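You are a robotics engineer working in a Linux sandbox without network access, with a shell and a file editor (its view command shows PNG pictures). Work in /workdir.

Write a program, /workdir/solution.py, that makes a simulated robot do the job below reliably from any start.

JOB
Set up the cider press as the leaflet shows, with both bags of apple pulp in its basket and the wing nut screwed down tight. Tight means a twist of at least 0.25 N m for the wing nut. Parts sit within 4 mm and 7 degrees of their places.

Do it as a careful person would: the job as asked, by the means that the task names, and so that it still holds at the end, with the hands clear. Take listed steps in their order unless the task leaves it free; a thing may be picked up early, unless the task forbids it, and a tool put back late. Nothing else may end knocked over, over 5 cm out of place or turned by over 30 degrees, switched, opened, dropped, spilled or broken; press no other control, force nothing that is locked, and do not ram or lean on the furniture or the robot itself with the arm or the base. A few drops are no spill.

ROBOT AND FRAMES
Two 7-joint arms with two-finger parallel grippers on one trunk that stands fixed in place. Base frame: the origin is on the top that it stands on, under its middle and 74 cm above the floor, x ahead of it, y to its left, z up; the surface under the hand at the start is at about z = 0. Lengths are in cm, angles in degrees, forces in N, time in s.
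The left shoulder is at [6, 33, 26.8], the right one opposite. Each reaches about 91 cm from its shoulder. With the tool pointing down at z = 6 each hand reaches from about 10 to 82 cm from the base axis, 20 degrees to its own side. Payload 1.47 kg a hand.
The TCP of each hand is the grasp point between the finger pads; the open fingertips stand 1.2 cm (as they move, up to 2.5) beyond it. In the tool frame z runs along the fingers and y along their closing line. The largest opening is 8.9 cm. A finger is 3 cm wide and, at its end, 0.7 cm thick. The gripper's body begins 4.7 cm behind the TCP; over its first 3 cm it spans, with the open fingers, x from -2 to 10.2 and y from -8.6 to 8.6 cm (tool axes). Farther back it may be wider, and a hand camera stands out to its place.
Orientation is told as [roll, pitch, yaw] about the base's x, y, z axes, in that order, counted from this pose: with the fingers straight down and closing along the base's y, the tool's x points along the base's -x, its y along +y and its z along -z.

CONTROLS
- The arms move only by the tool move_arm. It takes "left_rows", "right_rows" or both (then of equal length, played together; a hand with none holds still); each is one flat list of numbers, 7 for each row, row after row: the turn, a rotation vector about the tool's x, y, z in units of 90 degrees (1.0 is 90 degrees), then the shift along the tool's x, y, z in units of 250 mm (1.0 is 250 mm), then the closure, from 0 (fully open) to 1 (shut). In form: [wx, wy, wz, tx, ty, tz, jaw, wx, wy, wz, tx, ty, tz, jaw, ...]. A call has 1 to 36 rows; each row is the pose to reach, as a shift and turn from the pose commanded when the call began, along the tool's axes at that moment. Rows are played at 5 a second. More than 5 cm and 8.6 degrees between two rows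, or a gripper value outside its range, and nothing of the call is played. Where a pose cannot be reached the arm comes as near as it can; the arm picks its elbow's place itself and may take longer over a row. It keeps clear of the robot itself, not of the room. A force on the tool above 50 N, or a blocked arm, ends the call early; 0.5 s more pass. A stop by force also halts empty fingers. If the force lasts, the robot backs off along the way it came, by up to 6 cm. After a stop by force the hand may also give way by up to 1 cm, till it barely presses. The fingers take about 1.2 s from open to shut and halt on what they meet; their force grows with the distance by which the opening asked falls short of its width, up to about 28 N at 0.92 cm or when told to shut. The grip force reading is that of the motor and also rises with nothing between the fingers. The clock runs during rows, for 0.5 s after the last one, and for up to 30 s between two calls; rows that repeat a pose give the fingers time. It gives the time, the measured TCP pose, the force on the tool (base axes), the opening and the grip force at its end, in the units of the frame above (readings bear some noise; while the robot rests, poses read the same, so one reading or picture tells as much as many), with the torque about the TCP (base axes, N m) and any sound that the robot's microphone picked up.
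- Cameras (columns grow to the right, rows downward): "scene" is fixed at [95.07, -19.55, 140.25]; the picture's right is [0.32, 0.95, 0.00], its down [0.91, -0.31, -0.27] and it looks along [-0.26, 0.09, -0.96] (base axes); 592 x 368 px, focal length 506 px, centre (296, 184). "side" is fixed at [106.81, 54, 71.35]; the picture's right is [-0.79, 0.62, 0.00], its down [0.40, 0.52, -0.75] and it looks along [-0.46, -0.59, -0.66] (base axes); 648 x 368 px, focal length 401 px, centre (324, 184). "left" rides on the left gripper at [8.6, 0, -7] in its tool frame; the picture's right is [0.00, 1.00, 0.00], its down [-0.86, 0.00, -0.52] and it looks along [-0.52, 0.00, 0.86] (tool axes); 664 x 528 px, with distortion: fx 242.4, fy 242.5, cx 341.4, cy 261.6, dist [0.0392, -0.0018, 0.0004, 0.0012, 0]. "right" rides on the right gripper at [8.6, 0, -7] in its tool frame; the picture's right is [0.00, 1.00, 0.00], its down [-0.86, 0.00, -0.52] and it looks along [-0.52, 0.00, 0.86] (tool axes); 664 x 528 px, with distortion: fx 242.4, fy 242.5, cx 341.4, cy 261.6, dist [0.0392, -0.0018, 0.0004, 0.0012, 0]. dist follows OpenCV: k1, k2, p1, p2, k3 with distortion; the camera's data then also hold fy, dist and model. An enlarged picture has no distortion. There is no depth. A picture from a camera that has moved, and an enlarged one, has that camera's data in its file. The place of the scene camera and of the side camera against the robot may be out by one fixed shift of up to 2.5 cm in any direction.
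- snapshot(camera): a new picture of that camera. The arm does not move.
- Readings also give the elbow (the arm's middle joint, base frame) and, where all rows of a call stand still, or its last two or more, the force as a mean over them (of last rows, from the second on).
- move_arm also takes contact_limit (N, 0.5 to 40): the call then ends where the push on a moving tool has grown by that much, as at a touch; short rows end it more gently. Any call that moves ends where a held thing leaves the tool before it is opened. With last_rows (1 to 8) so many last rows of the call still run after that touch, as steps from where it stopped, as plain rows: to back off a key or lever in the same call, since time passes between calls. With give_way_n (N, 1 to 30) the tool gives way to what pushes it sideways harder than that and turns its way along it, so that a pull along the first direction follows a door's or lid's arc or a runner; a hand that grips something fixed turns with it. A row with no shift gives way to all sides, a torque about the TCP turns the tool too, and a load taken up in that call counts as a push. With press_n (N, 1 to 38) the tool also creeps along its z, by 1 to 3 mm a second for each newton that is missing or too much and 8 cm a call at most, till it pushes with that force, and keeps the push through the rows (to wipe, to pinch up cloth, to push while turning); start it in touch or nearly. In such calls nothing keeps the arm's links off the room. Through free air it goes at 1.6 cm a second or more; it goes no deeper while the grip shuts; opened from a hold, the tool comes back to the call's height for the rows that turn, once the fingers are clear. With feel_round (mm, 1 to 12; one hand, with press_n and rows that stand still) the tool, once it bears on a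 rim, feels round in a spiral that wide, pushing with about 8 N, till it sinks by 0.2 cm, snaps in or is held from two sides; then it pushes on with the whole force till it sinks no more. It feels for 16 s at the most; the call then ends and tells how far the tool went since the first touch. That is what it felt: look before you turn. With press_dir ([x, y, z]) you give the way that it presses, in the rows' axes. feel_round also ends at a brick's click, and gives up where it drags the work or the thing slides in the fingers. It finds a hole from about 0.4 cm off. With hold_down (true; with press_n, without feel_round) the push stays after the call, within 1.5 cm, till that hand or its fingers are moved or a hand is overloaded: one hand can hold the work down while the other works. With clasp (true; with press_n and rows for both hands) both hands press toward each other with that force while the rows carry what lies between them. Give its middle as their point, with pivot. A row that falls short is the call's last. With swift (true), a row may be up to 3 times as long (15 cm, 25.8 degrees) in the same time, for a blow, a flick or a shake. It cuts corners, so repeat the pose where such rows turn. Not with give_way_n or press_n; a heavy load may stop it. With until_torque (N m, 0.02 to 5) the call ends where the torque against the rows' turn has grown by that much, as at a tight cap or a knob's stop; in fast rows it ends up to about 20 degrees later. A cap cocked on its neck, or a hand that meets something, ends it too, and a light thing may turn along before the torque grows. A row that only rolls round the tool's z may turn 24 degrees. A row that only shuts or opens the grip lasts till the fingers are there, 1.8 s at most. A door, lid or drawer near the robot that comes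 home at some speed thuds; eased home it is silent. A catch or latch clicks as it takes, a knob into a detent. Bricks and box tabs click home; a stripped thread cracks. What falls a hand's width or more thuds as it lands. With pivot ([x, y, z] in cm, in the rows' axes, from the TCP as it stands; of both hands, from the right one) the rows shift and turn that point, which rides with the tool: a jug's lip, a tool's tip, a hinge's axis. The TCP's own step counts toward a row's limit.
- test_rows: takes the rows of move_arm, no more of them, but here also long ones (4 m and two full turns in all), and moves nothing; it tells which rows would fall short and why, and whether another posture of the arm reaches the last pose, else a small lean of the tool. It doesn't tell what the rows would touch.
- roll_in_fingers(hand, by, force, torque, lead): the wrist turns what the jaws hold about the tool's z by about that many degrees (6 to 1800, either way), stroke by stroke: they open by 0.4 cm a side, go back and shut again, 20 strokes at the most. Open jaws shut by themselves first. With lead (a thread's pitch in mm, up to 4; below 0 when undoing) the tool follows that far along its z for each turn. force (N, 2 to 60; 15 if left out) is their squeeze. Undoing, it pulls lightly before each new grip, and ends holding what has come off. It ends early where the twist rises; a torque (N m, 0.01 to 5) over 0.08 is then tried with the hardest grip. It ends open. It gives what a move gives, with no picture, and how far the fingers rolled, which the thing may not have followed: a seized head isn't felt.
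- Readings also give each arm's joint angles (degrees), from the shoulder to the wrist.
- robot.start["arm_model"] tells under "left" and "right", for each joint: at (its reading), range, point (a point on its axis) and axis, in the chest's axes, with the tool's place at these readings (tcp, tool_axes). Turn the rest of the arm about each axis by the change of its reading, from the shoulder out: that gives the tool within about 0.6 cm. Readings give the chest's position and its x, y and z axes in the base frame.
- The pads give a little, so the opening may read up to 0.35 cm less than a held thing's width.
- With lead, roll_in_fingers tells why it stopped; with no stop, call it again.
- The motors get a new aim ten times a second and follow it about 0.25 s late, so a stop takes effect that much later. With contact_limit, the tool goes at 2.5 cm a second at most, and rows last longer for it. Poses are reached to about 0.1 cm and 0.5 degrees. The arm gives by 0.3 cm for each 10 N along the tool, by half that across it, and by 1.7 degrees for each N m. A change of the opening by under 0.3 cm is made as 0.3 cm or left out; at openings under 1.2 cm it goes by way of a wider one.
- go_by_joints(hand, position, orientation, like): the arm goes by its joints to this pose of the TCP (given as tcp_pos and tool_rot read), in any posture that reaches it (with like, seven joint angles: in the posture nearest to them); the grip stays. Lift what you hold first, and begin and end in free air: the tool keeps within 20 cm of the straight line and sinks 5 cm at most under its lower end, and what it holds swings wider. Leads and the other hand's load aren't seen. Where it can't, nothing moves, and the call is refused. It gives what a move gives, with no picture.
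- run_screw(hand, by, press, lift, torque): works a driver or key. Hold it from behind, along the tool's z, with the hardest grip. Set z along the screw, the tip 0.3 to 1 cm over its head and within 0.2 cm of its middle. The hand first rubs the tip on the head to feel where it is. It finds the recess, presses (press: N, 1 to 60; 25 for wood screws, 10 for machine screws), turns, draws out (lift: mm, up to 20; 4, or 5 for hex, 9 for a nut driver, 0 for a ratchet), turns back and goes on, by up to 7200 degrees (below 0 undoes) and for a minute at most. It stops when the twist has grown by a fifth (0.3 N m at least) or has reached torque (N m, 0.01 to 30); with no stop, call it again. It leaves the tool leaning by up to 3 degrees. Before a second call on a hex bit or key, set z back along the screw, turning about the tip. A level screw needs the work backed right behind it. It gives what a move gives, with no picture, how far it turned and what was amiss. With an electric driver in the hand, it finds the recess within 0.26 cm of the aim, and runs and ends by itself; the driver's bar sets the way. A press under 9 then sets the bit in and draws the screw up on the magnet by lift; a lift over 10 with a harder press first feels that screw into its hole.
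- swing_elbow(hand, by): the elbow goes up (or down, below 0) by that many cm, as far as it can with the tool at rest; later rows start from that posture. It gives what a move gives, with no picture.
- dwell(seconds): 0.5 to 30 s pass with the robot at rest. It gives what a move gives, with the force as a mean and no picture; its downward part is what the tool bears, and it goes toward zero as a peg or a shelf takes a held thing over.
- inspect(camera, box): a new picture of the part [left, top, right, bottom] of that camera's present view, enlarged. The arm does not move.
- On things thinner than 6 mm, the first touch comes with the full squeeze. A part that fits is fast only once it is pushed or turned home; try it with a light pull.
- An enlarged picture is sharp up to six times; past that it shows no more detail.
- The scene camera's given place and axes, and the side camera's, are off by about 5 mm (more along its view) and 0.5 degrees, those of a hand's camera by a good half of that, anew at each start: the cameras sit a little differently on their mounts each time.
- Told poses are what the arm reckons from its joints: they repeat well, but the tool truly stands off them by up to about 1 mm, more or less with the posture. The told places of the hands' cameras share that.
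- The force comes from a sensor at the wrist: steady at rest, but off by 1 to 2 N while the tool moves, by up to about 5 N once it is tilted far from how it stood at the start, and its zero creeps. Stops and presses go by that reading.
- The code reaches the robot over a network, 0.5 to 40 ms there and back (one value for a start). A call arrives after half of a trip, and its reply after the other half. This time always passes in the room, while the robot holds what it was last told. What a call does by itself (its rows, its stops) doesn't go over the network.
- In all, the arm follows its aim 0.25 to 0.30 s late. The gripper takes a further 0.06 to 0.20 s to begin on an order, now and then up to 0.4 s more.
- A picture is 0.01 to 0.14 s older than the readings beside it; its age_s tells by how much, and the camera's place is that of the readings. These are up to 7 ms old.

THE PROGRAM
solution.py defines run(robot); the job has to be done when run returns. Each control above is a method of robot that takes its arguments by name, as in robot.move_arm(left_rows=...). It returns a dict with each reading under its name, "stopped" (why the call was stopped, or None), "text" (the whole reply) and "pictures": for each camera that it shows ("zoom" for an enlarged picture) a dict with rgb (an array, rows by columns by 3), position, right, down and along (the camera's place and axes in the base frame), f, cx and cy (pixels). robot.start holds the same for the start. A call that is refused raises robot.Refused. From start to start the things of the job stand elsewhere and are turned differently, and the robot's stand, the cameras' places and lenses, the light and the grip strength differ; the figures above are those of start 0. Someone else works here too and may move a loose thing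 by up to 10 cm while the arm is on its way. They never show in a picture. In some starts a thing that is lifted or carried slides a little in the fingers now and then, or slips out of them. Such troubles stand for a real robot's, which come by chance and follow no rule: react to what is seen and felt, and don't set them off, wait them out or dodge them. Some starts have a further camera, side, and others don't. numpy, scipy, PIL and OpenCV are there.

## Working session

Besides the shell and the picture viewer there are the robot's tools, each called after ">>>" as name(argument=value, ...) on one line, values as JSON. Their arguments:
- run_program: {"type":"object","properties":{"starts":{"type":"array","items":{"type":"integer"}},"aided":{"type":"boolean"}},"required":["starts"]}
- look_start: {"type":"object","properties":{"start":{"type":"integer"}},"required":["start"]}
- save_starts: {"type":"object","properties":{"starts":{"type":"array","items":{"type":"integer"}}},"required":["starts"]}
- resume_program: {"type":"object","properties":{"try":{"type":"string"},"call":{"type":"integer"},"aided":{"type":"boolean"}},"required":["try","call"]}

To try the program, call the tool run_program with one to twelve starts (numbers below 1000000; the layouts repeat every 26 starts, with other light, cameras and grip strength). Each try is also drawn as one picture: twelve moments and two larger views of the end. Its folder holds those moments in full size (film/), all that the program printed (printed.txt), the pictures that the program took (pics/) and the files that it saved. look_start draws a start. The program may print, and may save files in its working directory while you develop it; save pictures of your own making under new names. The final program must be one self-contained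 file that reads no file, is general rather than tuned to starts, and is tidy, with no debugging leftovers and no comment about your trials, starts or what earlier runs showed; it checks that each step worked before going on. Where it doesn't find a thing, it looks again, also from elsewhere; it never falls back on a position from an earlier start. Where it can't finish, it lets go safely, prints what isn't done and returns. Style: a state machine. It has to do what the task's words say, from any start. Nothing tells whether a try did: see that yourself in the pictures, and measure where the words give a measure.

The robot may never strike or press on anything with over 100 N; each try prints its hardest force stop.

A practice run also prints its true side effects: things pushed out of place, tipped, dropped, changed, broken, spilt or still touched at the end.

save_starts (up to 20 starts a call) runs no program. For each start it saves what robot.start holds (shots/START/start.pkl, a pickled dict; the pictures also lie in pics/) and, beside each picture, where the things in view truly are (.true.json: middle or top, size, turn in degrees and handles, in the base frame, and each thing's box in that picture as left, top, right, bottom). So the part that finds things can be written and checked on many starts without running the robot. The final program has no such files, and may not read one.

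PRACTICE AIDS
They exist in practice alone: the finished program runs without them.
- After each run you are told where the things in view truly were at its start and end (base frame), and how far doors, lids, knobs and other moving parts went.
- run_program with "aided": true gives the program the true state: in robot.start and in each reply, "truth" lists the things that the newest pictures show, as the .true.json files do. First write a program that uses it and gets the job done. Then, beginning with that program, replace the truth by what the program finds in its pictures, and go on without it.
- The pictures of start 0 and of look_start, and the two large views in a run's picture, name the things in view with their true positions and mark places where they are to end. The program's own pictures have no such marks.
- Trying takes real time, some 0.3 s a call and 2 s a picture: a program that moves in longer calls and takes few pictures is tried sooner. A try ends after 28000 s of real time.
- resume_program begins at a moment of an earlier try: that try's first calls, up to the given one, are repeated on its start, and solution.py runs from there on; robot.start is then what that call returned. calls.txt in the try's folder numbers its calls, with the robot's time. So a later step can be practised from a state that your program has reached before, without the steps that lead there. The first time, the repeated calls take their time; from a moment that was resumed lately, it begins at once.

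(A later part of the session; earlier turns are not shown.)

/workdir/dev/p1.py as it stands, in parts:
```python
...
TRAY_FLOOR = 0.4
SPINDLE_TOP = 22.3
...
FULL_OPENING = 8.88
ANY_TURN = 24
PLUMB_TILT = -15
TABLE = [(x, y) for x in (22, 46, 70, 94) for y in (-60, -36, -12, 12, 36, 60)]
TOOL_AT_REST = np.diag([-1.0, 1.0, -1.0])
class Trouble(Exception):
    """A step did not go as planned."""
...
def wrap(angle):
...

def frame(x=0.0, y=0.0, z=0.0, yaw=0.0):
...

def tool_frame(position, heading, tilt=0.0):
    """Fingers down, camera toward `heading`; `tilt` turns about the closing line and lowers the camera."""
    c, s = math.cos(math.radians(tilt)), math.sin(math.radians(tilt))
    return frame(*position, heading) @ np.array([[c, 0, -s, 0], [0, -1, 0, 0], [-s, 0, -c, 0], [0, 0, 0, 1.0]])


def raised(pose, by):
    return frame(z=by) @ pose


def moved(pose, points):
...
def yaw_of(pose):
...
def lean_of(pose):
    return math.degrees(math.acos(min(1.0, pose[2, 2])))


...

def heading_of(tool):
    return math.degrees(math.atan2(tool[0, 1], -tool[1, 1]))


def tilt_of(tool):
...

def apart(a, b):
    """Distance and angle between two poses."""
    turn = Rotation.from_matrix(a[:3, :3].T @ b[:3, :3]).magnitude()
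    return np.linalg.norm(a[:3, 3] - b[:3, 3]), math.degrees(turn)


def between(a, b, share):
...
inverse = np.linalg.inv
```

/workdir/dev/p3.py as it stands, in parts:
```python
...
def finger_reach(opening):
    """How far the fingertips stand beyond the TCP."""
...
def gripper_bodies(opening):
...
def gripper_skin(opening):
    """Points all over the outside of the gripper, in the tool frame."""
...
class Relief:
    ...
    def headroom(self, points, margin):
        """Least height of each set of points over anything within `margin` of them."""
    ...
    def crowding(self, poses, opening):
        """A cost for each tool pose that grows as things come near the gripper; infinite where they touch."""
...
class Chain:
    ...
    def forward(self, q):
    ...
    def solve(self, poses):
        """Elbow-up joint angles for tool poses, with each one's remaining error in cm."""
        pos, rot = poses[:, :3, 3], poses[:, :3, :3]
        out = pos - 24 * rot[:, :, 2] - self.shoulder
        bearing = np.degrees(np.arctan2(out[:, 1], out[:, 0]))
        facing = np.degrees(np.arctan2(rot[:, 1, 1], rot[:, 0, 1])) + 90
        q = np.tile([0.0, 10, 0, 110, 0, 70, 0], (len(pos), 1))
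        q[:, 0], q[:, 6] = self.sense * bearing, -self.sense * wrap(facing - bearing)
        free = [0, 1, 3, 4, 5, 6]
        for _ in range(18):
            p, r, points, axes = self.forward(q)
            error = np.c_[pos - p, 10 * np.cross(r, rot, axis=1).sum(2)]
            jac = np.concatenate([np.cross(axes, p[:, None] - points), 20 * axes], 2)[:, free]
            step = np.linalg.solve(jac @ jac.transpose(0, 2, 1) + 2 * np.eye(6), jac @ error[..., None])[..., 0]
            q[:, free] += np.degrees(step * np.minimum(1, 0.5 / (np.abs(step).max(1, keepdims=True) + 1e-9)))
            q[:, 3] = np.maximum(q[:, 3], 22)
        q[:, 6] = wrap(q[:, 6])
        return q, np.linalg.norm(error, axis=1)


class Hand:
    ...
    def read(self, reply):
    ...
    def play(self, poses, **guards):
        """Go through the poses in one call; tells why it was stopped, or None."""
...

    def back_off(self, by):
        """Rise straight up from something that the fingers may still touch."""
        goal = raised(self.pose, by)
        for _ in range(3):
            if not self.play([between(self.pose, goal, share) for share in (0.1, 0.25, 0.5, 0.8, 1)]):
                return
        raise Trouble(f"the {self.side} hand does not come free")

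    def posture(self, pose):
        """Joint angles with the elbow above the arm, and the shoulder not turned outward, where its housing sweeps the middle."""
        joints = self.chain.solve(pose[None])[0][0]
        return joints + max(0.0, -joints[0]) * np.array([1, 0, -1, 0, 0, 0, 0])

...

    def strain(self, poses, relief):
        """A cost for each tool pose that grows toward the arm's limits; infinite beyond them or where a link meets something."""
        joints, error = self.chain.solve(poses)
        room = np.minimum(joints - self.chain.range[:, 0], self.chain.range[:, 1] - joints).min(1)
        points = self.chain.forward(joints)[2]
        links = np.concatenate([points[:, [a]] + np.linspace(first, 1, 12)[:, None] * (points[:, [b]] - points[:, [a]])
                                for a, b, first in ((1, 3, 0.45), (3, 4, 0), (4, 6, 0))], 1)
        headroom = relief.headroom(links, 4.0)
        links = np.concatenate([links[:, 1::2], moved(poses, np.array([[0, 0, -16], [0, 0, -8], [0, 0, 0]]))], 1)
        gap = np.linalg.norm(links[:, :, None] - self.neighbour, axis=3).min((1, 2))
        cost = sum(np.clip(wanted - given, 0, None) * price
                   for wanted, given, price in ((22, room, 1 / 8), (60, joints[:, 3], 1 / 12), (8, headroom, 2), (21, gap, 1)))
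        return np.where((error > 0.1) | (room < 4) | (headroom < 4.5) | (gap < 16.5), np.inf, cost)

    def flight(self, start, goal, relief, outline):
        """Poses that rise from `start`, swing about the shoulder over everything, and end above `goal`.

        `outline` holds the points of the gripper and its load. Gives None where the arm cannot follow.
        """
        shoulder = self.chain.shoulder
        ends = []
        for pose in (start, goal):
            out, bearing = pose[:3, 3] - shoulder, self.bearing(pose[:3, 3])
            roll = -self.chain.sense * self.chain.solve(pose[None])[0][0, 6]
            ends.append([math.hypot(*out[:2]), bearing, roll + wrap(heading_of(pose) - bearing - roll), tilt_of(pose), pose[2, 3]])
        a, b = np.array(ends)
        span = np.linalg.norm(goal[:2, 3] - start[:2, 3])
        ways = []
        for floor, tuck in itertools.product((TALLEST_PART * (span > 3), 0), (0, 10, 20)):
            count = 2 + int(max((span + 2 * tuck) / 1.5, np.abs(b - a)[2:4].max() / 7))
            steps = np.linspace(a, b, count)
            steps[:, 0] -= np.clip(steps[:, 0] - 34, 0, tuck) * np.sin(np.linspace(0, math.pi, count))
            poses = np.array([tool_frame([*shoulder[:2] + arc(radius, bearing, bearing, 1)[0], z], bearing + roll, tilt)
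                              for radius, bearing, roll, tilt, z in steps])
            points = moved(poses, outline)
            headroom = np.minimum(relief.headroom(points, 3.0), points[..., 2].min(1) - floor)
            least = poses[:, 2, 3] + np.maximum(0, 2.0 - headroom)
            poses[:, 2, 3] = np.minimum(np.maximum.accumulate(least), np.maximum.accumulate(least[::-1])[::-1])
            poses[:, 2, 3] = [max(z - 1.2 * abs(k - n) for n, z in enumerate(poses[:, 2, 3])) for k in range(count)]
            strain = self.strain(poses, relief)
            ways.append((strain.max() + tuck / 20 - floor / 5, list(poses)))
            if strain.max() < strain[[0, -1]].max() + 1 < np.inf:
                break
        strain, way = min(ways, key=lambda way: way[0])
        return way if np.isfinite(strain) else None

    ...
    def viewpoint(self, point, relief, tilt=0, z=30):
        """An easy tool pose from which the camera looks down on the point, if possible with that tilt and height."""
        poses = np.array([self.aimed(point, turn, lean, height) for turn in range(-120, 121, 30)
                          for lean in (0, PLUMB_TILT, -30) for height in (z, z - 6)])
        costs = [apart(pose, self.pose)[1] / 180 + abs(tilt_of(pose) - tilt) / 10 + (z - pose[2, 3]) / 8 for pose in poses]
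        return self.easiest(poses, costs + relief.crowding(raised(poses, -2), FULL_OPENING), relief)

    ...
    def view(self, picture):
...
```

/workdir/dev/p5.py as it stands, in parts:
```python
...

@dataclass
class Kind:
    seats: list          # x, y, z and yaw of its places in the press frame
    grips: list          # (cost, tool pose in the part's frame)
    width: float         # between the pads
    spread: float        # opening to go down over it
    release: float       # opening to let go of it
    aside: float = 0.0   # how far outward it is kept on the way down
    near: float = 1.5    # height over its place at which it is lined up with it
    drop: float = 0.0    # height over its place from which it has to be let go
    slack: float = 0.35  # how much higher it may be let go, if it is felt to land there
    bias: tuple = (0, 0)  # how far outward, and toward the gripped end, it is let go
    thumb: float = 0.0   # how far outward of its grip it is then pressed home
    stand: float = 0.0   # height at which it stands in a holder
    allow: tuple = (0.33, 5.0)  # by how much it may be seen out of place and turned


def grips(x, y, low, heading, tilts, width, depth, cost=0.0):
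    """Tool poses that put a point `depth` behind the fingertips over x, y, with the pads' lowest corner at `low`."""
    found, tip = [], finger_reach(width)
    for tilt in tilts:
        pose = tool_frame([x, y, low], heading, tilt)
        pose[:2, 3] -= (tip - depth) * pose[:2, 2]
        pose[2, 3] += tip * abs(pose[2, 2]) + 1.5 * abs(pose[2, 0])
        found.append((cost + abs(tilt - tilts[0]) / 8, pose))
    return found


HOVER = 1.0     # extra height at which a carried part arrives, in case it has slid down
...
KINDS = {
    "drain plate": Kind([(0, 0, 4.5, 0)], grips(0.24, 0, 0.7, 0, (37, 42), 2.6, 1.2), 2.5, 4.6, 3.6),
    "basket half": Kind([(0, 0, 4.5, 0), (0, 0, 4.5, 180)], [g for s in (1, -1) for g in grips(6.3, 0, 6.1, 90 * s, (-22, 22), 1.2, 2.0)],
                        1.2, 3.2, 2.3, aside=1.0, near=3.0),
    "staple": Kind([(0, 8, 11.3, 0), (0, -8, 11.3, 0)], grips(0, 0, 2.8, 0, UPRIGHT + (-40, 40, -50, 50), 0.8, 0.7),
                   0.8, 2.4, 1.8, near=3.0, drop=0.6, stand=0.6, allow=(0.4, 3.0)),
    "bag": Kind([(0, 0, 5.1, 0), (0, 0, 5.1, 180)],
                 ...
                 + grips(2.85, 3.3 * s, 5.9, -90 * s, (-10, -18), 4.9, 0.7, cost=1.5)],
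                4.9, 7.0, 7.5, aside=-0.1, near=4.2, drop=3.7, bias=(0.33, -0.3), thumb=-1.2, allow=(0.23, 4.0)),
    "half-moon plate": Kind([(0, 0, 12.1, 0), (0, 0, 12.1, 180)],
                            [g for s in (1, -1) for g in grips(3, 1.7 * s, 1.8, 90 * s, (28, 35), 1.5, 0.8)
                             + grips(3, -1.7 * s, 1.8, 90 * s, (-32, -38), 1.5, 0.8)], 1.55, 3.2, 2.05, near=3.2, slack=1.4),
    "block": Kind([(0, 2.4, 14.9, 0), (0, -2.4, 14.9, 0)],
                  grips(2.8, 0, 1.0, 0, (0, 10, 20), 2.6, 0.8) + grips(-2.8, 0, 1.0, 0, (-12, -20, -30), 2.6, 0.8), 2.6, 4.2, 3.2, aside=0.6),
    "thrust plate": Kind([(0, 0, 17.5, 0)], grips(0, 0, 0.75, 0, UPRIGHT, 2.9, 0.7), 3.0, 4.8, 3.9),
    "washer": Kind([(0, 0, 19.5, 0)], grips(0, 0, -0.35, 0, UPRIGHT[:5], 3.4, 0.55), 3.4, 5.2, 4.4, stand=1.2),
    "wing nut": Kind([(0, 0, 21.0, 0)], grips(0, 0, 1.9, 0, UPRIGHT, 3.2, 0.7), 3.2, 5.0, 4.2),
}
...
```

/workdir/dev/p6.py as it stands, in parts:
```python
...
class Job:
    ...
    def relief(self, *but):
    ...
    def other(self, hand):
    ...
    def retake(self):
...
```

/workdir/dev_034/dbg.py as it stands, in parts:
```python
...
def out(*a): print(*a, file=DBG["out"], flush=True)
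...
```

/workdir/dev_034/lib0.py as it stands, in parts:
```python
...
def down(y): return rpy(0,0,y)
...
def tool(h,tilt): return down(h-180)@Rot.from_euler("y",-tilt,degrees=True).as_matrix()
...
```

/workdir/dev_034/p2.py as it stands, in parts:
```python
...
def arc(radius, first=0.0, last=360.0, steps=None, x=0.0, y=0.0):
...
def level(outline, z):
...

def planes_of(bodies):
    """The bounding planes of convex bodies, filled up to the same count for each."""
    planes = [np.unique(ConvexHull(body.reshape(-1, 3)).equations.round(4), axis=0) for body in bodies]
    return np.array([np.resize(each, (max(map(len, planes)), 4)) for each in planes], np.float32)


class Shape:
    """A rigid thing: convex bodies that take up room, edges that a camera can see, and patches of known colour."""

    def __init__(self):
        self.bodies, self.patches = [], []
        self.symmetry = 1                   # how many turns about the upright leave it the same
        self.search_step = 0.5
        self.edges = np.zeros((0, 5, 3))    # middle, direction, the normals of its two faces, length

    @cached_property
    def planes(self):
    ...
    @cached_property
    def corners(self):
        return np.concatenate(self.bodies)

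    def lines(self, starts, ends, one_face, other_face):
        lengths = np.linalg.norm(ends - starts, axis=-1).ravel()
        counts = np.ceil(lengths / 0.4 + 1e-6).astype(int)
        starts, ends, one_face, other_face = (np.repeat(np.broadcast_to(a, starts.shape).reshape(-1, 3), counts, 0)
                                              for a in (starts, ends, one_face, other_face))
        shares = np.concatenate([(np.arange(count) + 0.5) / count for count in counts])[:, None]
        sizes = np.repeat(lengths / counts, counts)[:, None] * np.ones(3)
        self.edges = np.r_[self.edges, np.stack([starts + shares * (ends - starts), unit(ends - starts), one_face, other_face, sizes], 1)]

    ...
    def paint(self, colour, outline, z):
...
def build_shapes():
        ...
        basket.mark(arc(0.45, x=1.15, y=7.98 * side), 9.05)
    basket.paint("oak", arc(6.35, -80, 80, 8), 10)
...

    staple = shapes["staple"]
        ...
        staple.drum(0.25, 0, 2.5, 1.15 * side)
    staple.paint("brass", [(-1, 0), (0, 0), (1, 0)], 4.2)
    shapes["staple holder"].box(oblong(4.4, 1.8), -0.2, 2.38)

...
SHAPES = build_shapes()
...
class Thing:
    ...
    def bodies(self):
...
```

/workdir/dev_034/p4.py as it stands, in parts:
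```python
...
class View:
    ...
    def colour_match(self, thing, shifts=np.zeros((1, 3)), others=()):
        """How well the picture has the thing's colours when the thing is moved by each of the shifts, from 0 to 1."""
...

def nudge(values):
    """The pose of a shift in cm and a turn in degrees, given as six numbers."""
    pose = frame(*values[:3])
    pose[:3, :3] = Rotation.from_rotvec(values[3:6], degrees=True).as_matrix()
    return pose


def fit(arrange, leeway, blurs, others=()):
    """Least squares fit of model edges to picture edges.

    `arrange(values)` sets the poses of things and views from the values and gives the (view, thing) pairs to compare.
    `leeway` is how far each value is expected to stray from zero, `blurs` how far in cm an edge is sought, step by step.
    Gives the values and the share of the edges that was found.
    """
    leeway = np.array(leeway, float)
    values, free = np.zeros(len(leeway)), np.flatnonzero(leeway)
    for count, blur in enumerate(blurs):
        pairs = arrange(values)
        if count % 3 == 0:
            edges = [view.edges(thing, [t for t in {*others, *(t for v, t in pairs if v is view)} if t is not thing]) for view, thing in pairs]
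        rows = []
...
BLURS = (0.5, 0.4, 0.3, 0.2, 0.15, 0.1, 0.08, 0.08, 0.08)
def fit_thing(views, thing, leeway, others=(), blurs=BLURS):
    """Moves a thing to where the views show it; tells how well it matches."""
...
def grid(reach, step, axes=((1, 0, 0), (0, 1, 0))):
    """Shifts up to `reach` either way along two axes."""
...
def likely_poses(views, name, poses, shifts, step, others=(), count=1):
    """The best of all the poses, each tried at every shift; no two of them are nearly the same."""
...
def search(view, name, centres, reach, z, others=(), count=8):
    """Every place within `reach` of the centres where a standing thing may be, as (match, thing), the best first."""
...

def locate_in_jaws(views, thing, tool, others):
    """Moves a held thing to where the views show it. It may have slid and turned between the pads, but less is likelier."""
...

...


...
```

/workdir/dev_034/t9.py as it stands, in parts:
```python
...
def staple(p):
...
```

```bash
cd /workdir
cat > dev/ed.py <<'E'
def edit(p, pairs):
    s=open('/workdir/dev/'+p).read()
    for a,b in pairs:
        assert s.count(a)==1,(p,a,s.count(a)); s=s.replace(a,b)
    open('/workdir/dev/'+p,'w').write(s)
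def swap(p, first, last, new):
    """replace from `first` up to (not including) `last`"""
    s=open('/workdir/dev/'+p).read(); i=s.index(first); j=s.index(last,i) if last else len(s)
    assert s.count(first)==1,(p,first)
    open('/workdir/dev/'+p,'w').write(s[:i]+new+s[j:])
E
python - <<'E'
exec(open('dev/ed.py').read())
swap('p1.py','def tool_frame(','def raised(','''def nudge(values):
    """The pose of a shift and a turn, given as six numbers."""
    pose = frame(*values[:3])
    pose[:3, :3] = Rotation.from_rotvec(values[3:6], degrees=True).as_matrix()
    return pose


def tool_frame(position, heading, tilt=0.0, bank=0.0):
    """Fingers down, camera toward `heading`; `tilt` lowers the camera, and `bank` one of the fingers."""
    pose = frame(*position)
    pose[:3, :3] = Rotation.from_euler("ZYX", [heading, tilt, 180 + bank], degrees=True).as_matrix()
    return pose


def tool_angles(tool):
    """The heading, tilt and bank of a tool pose."""
    return wrap(Rotation.from_matrix(tool[:3, :3]).as_euler("ZYX", degrees=True) - [0, 0, 180])


''')
swap('p1.py','def heading_of(','def apart(','')
edit('p1.py',[("math.acos(min(1.0, pose[2, 2]))","math.acos(np.clip(pose[2, 2], -1, 1))"),("ANY_TURN = 24\n","ANY_TURN = 24\nFALLEN = 20     # the lean from which a part counts as fallen over\n")])
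swap('p4.py','def nudge(values):','def fit(arrange','')
edit('p2.py',[
('''    def lines(self, starts''','''    def resting(self, attitude):
        """Its pose when it is turned to an attitude and lies on the origin."""
        corners = moved(attitude, self.corners)
        return frame(*-(corners.min(0) + corners.max(0))[:2] / 2, -corners[:, 2].min()) @ attitude

    def laid(self, pose):
        """The same shape, brought to a pose."""
        shape = Shape()
        shape.bodies, shape.search_step = [moved(pose, body) for body in self.bodies], self.search_step
        shape.patches = [(colour, moved(pose, point[None])[0]) for colour, point in self.patches]
        shape.edges = np.concatenate([moved(pose, self.edges[:, :1]), self.edges[:, 1:4] @ pose[:3, :3].T, self.edges[:, 4:]], 1)
        return shape

    def lines(self, starts'''),
('''    staple.paint("brass", [(-1, 0), (0, 0), (1, 0)], 4.2)
''','''    staple.paint("brass", [(-1, 0), (0, 0), (1, 0)], 3.8)
'''),
('''def planes_of(bodies):''','''def leanings(angles, sides):
    """Turns about level axes, by each of the angles toward so many sides."""
    return [nudge([0, 0, 0, *axis, 0]) for angle in angles for axis in arc(angle, steps=sides)[:-1 if angle else 1]]


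def planes_of(bodies):'''),
('''    def corners(self):
        return moved(self.pose, self.shape.corners)''','''    def corners(self):
        return moved(self.pose, self.shape.corners)

    def middle(self):
        return (self.corners().min(0) + self.corners().max(0)) / 2'''),
])
edit('p3.py',[
("facing = np.degrees(np.arctan2(rot[:, 1, 1], rot[:, 0, 1])) + 90","facing = np.degrees(np.arctan2(rot[:, 1, 0], rot[:, 0, 0]))"),
('''            ends.append([math.hypot(*out[:2]), bearing, roll + wrap(heading_of(pose) - bearing - roll), tilt_of(pose), pose[2, 3]])
''','''            heading, tilt, bank = tool_angles(pose)
            ends.append([math.hypot(*out[:2]), bearing, roll + wrap(heading - bearing - roll), tilt, bank, pose[2, 3]])
'''),
("np.abs(b - a)[2:4].max() / 7","np.abs(b - a)[2:5].max() / 7"),
('''z], bearing + roll, tilt)
                              for radius, bearing, roll, tilt, z in steps])''','''z], bearing + roll, tilt, bank)
                              for radius, bearing, roll, tilt, bank, z in steps])'''),
("            strain = self.strain(poses, relief)\n            ways","            strain = self.strain(poses, relief, in_a_row=True)\n            ways"),
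('''    def strain(self, poses, relief):
''','''    def strain(self, poses, relief, in_a_row=False):
'''),
('''        points = self.chain.forward(joints)[2]
        links = np.concatenate([points[:, [a]]''','''        if in_a_row:
            room[1:] *= np.abs(np.diff(joints, axis=0)).max(1) < 40
        points = self.chain.forward(joints)[2]
        links = np.concatenate([points[:, [a]]'''),
("abs(tilt_of(pose) - tilt)","abs(tool_angles(pose)[1] - tilt)"),
])
swap('p3.py','    def back_off(','    def posture(','''    def back_off(self, goal):
        """Draw back to a pose from something that the fingers may still touch."""
        for _ in range(3):
            if not self.play([between(self.pose, goal, share) for share in (0.1, 0.25, 0.5, 0.8, 1)]):
                return
        raise Trouble(f"the {self.side} hand does not come free")

''')
edit('p4.py',[
('''def locate_in_jaws(''','''def locate_fallen(views, thing, attitudes, reach, others):
    """Moves a thing to where two close views show it, lying or leaning near one of the attitudes; tells how well it matches."""
    spot, step = frame(*thing.middle()[:2], TRAY_FLOOR), thing.shape.search_step
    results = []
    for attitude in attitudes:
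        for leans, sides in (((0,), 1), ((18, 36), 8)):
            poses = [spot @ frame(yaw=yaw) @ thing.shape.resting(lean @ attitude)
                     for lean in leanings(leans, sides) for yaw in range(0, 360, 15 + 5 * (sides > 1))]
            for pose in likely_poses(views, thing.name, poses, grid(reach, step), step, others, 4):
                trial = Thing(thing.name, pose)
                fit_thing(views, trial, (0.7, 0.7, 0.7, 10, 10, 10), others, BLURS[:6])
                edges = fit_thing(views, trial, (0.4, 0.4, 0.4, 5, 5, 5), others, BLURS[3:])
                colour = min(view.colour_match(trial, others=others)[0] for view in views)
                results.append((edges * (0.5 + 0.5 * min(1.0, colour / 0.5)), trial.pose))
    match, thing.pose = max(results, key=lambda result: result[0], default=(0.0, thing.pose))
    return match


def locate_in_jaws('''),
])

swap('p5.py','@dataclass\nclass Kind:','def grips(','''@dataclass
class Kind:
    seats: list          # x, y, z and yaw of its places in the press frame
    grips: list          # (cost, tool pose in the part's frame)
    width: float         # between the pads
    spread: float        # opening to go down over it
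    release: float       # opening to let go of it
    weight: float        # in N
    aside: float = 0.0   # how far outward it is kept on the way down
    near: float = 1.5    # height over its place at which it is lined up with it
    drop: float = 0.0    # height over its place from which it has to be let go
    slack: float = 0.35  # how much higher it may be let go, if it is felt to land there
    bias: tuple = (0, 0)  # how far outward, and toward the gripped end, it is let go
    thumb: float = 0.0   # how far outward of its grip it is then pressed home
    stand: float = 0.0   # height at which it stands in a holder
    allow: tuple = (0.3, 5.0)  # by how much it may be seen out of place and turned
    regrip: float = 0.0  # how much higher it is gripped to be slid into its place
    pinched: bool = False  # the grips are for a fallen part, and the hand comes to them along its fingers


''')
edit('p5.py',[
("2.5, 4.6, 3.6),","2.5, 4.6, 3.6, 1.7),"),
("1.2, 3.2, 2.3, aside=1.0, near=3.0),","1.2, 3.2, 2.3, 1.9, aside=1.0, near=3.0, allow=(0.33, 5.0), regrip=2.2),"),
("0.8, 2.4, 1.8, near=3.0, drop=0.6, stand=0.6, allow=(0.4, 3.0)),","0.8, 2.4, 1.8, 0.5, near=3.0, drop=0.6, stand=0.6, allow=(0.25, 3.5), regrip=0.6),"),
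("4.9, 7.0, 7.5, aside","4.9, 7.0, 7.5, 2.8, aside"),
("1.55, 3.2, 2.05, near","1.55, 3.2, 2.05, 0.8, near"),
("2.6, 4.2, 3.2, aside","2.6, 4.2, 3.2, 0.7, aside"),
("3.0, 4.8, 3.9),","3.0, 4.8, 3.9, 3.1),"),
("3.4, 5.2, 4.4, stand","3.4, 5.2, 4.4, 0.3, stand"),
("3.2, 5.0, 4.2),","3.2, 5.0, 4.2, 1.9),"),
])
swap('p5.py','@dataclass\nclass Plan:',None,'''# The turns about x and y in which a part may come to lie when it falls.
LYING = {"drain plate": [(180, 0), (158, 0)], "basket half": [(0, 90), (0, -90), (180, 0)], "staple": [(90, 0)],
         "bag": [(0, 90), (0, -90)], "half-moon plate": [(0, 145), (0, -145), (180, 0), (0, -90)], "block": [(0, 90)],
         "thrust plate": [(180, 0), (150, 0)], "washer": [], "wing nut": [(180, 0), (90, 0)]}
# Pairs of opposite faces by which a fallen part can be pinched: a point between them, the way across, and the width.
ALONG, ACROSS, UP = np.eye(3)
PINCHES = {
    "drain plate": [((5.0, 0, 0.3), UP, 0.6), ((0, 0, 1.7), ACROSS, 2.5)],
    "basket half": [((6.4 * x, 6.4 * y, z), (x, y, 0), 1.0) for x, y in arc(1, -80, 80, 4) for z in (1.2, 5.0, 9.0)],
    "staple": [((0, 0, 3.3), ALONG, 3.5)],
    "bag": [((x, y, 3.5), UP, 6.9) for x, y in arc(3.7, -70, 70, 4)] + [((2.85, y, z), ALONG, 4.9) for y in (3.3, -3.3) for z in (1, 6)],
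    "half-moon plate": [((x, y, 0.6), UP, 1.2) for x, y in ((4.8, 0), (1.2, 2.4), (1.2, -2.4), (1.3, 4.6), (1.3, -4.6))]
                       + [((3, y, 2.1), ALONG, 1.55) for y in (0, 2.6, -2.6)] + [((2.95, y, 0.6), ALONG, 5.4) for y in (1.6, -1.6)],
    "block": [((x, 0, 1.3), way, 2.6) for x in (3.4, 0, -3.4) for way in (ACROSS, UP)],
    "thrust plate": [((0, 0, 0.25), ACROSS, 8.0), ((3.2, 0, 0.25), UP, 0.5), ((0, 0, 1.4), ACROSS, 3.0)],
    "washer": [((0, 0, 0.2), ACROSS, 3.4)],
    "wing nut": [((0, 0, z), ACROSS, 3.2) for z in (0.8, 2.4)] + [((0, 0, 1.6), UP, 3.2)],
}


@dataclass
class Plan:
    cost: float
    part: Thing
    hand: Hand
    kind: Kind
    grip: np.ndarray     # the tool in the part's frame
    seat: tuple          # None if the part is only to be stood up
    place: np.ndarray    # the part in the press frame, or without a seat in the base frame

    def before(self, pose, by):
        """The tool pose from which the hand comes to a pose."""
        return pose @ frame(z=-by) if self.kind.pinched else raised(pose, by)

    def flies(self, take, put, relief):
        outline = np.r_[gripper_skin(self.kind.width), moved(inverse(self.grip), self.part.shape.corners)]
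        return np.isfinite(self.cost) and self.hand.flight(raised(take, 4), put, relief, outline) is not None


def attitudes(name):
    return [nudge([0, 0, 0, *turn, 0]) for turn in LYING[name]]


def guess_parts(view, name, others, fallen):
    """Where a wide view may show parts of a kind, as (match, part); with `fallen`, also those that lie."""
    stand = KINDS[name].stand
    guesses = [(match * (0.75 if stand else 1), part) for match, part in search(view, name, TABLE, 12, TRAY_FLOOR, others, 10)]
    for match, both in search(view, name + " with holder", TABLE, 12, stand, others, 10) if stand else ():
        guesses.append((match, Thing(name, both.pose, holder=Thing(name + " holder", both.pose))))
    for pose in map(SHAPES[name].resting, attitudes(name) if fallen else ()):
        SHAPES["lying"] = SHAPES[name].laid(pose)
        guesses += [(match, Thing(name, found.pose @ pose)) for match, found in search(view, "lying", TABLE, 12, TRAY_FLOOR, others, 10)[:3]]
    return guesses


def entry_height(name):
    """Height over its place from which a part comes straight down."""
    return 4.5 if name == "staple" else SPINDLE_TOP + 1.0 - KINDS[name].seats[0][2]


def turns_of(count):
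    return np.array([frame(yaw=360 * k / count) for k in range(count)])


def make_plan(part, kind, seat, pan, hands, relief):
    """The easiest way to take a part and bring it to a seat, with either hand; None if there is none."""
    turns = turns_of(1 if kind.pinched else part.shape.symmetry)
    places = frame(*seat) @ turns_of(ANY_TURN if part.name == "wing nut" else part.shape.symmetry)
    options = []
    for cost, grip in kind.grips:
        takes = part.pose @ turns @ grip
        puts = pan.pose @ raised(places, kind.drop) @ grip
        above = raised(puts, entry_height(part.name) + HOVER + 0.7 - kind.drop)
        take_room = relief.crowding(takes, kind.spread)
        put_room = np.minimum(relief.crowding(puts, kind.release), relief.crowding(raised(puts, kind.slack - 0.2), kind.release) + 6)
        for hand in hands:
            take = take_room + np.maximum(hand.strain(takes, relief), hand.strain(raised(takes, 7), relief))
            put = put_room + np.maximum(hand.strain(puts, relief), hand.strain(above, relief))
            way = np.linalg.norm(takes[0, :2, 3] - hand.chain.shoulder[:2]) / 25
            for i in np.argsort(take)[:3]:
                for j in np.argsort(put)[:3]:
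                    swing = abs(wrap(yaw_of(takes[i]) - yaw_of(puts[j]))) / 180
                    plan = Plan(cost + take[i] + put[j] + way + swing, part, hand, kind, turns[i] @ grip, seat, places[j] @ inverse(turns[i]))
                    options.append((plan, takes[i], above[j]))
    options.sort(key=lambda option: option[0].cost)
    return next((plan for plan, take, over in options[:40] if plan.flies(take, over, relief)), None)


def best_plan(plans):
    """The easiest of the plans, counting in what it leaves for the second part of a pair."""
    def cost(plan):
        return 1.2 * plan.cost + min((other.cost for other in plans if other.part is not plan.part and other.seat != plan.seat), default=20)

    return min(plans, key=cost, default=None)


def ways_to_pinch(part, hands, relief):
    """For each pair of faces of a fallen part: its kind, with the grips that get at those faces as it lies."""
    pad = [(abs(aside) + 0.6 / depth, nudge([0, 0, 0, 0, angle, 0]) @ frame(aside, 0, depth, flip))
           for angle in range(0, 360, 10) for flip in (0, 180) for aside in (-1.15, 0, 1.15) for depth in (0.3, 0.8, 1.6)]
    floor = np.clip(part.corners()[:, 2].min(), 0, TRAY_FLOOR)
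    for turn, (point, way, width) in itertools.product(turns_of(min(8, part.shape.symmetry)), PINCHES[part.name]):
        spread, across = min(FULL_OPENING, width + 2.4), frame(*point)
        across[:3, :3] = Rotation.align_vectors([way], [ACROSS])[0].as_matrix()
        costs, poses = map(np.array, zip(*pad))
        poses = turn @ across @ poses @ frame(z=-finger_reach(width))
        downward = (part.pose @ poses)[:, 2, 2] < -0.4
        costs, poses = costs[downward], poses[downward]
        takes = raised(part.pose @ poses, -floor)
        costs += np.max([relief.crowding(takes @ frame(z=-back), opening) for back, opening in ((0, width), (0, spread), (4, spread))], 0)
        costs += np.min([hand.strain(takes, relief) for hand in hands], 0)
        swept = np.concatenate([gripper_skin(round(width + 0.7, 1))] + [gripper_skin(spread) - [0, 0, back] for back in (0, 1.5, 3)])
        free = (k for k in np.argsort(costs) if np.isfinite(costs[k]) and not inside(part.shape.planes, moved(poses[k], swept), 0.1))
        found = [(costs[k], poses[k]) for k in itertools.islice(free, 40)]
        if found:
            yield replace(KINDS[part.name], grips=found, width=width, spread=spread, release=spread, pinched=True)


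def plan_setting_down(plan, attitude, spots, relief):
    """The plan with the easiest free spot for its place, the part being turned to the attitude."""
    reach = np.hypot(*moved(plan.part.shape.resting(np.eye(4)), plan.part.shape.corners)[:, :2].T).max()
    ground = level(np.concatenate([arc(reach * share, steps=24) for share in (0.3, 0.7, 1.0, 1.3)]), 0.1)
    costs = [30 * (relief.headroom((ground + [*spot, 0])[:, None], 0.8) < 0).mean() + np.linalg.norm(spot - plan.part.middle()[:2]) / 10
             for spot in spots]
    costs, places = map(np.array, zip(*((costs[k], frame(*spots[k], TRAY_FLOOR) @ turn @ attitude)
                                        for k in np.argsort(costs)[:3] for turn in turns_of(12))))
    puts, hand = places @ plan.grip, plan.hand
    costs += np.maximum(relief.crowding(puts, plan.kind.release), relief.crowding(plan.before(puts, 4), plan.kind.release))
    costs += np.max([hand.strain(poses, relief) for poses in (puts, raised(puts, 6), plan.before(puts, 6))], 0)
    take = plan.part.pose @ plan.grip
    plans = (replace(plan, cost=plan.cost + costs[k], seat=None, place=places[k]) for k in np.argsort(costs)[:6])
    return next((each for each in plans if each.flies(take, raised(each.place @ each.grip, 5), relief)), None)


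def plan_standing_up(part, hands, spots, relief):
    """The easiest way to pinch a fallen part and set it down so nearly upright that it comes to stand; None if there is none."""
    leaning = np.array([part.shape.resting(lean) for lean in leanings(range(0, 71, 10), 12)])
    options = []
    for kind in ways_to_pinch(part, hands, relief):
        gripper = np.reshape(gripper_bodies(kind.width) + gripper_bodies(kind.release), (-1, 3))
        for cost, grip in kind.grips:
            puts = leaning @ grip
            for k in np.flatnonzero((moved(puts, gripper)[..., 2].min(1) > 0.4) & (puts[:, 2, 2] < -0.4))[:1]:
                options.append((cost + lean_of(leaning[k]) / 6, kind, grip, leaning[k]))
    plans = []
    for cost, kind, grip, attitude in sorted(options, key=lambda option: option[0])[:40]:
        take = part.pose @ grip
        for hand in hands if len(plans) < 6 else ():
            strain = hand.strain(np.array([take, take @ frame(z=-7), raised(take, 5)]), relief).max()
            if np.isfinite(strain):
                plans += filter(None, [plan_setting_down(Plan(cost + strain, part, hand, kind, grip, None, None), attitude, spots, relief)])
    return min(plans, key=lambda plan: plan.cost, default=None)
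''')
edit('p2.py',[('''class Shape:
''','''def inside(planes, points, margin):
    """Whether any of the points lies within `margin` of one of the convex bodies."""
    return bool(((planes[..., :3] @ points.T + planes[..., 3:]).max(1) < margin).any())


class Shape:
''')])
E
sed -n 1,30p dev/p5.py | head -5
```

```text
# ---------------------------------------------------------------- how each part is held and where it goes

@dataclass
```

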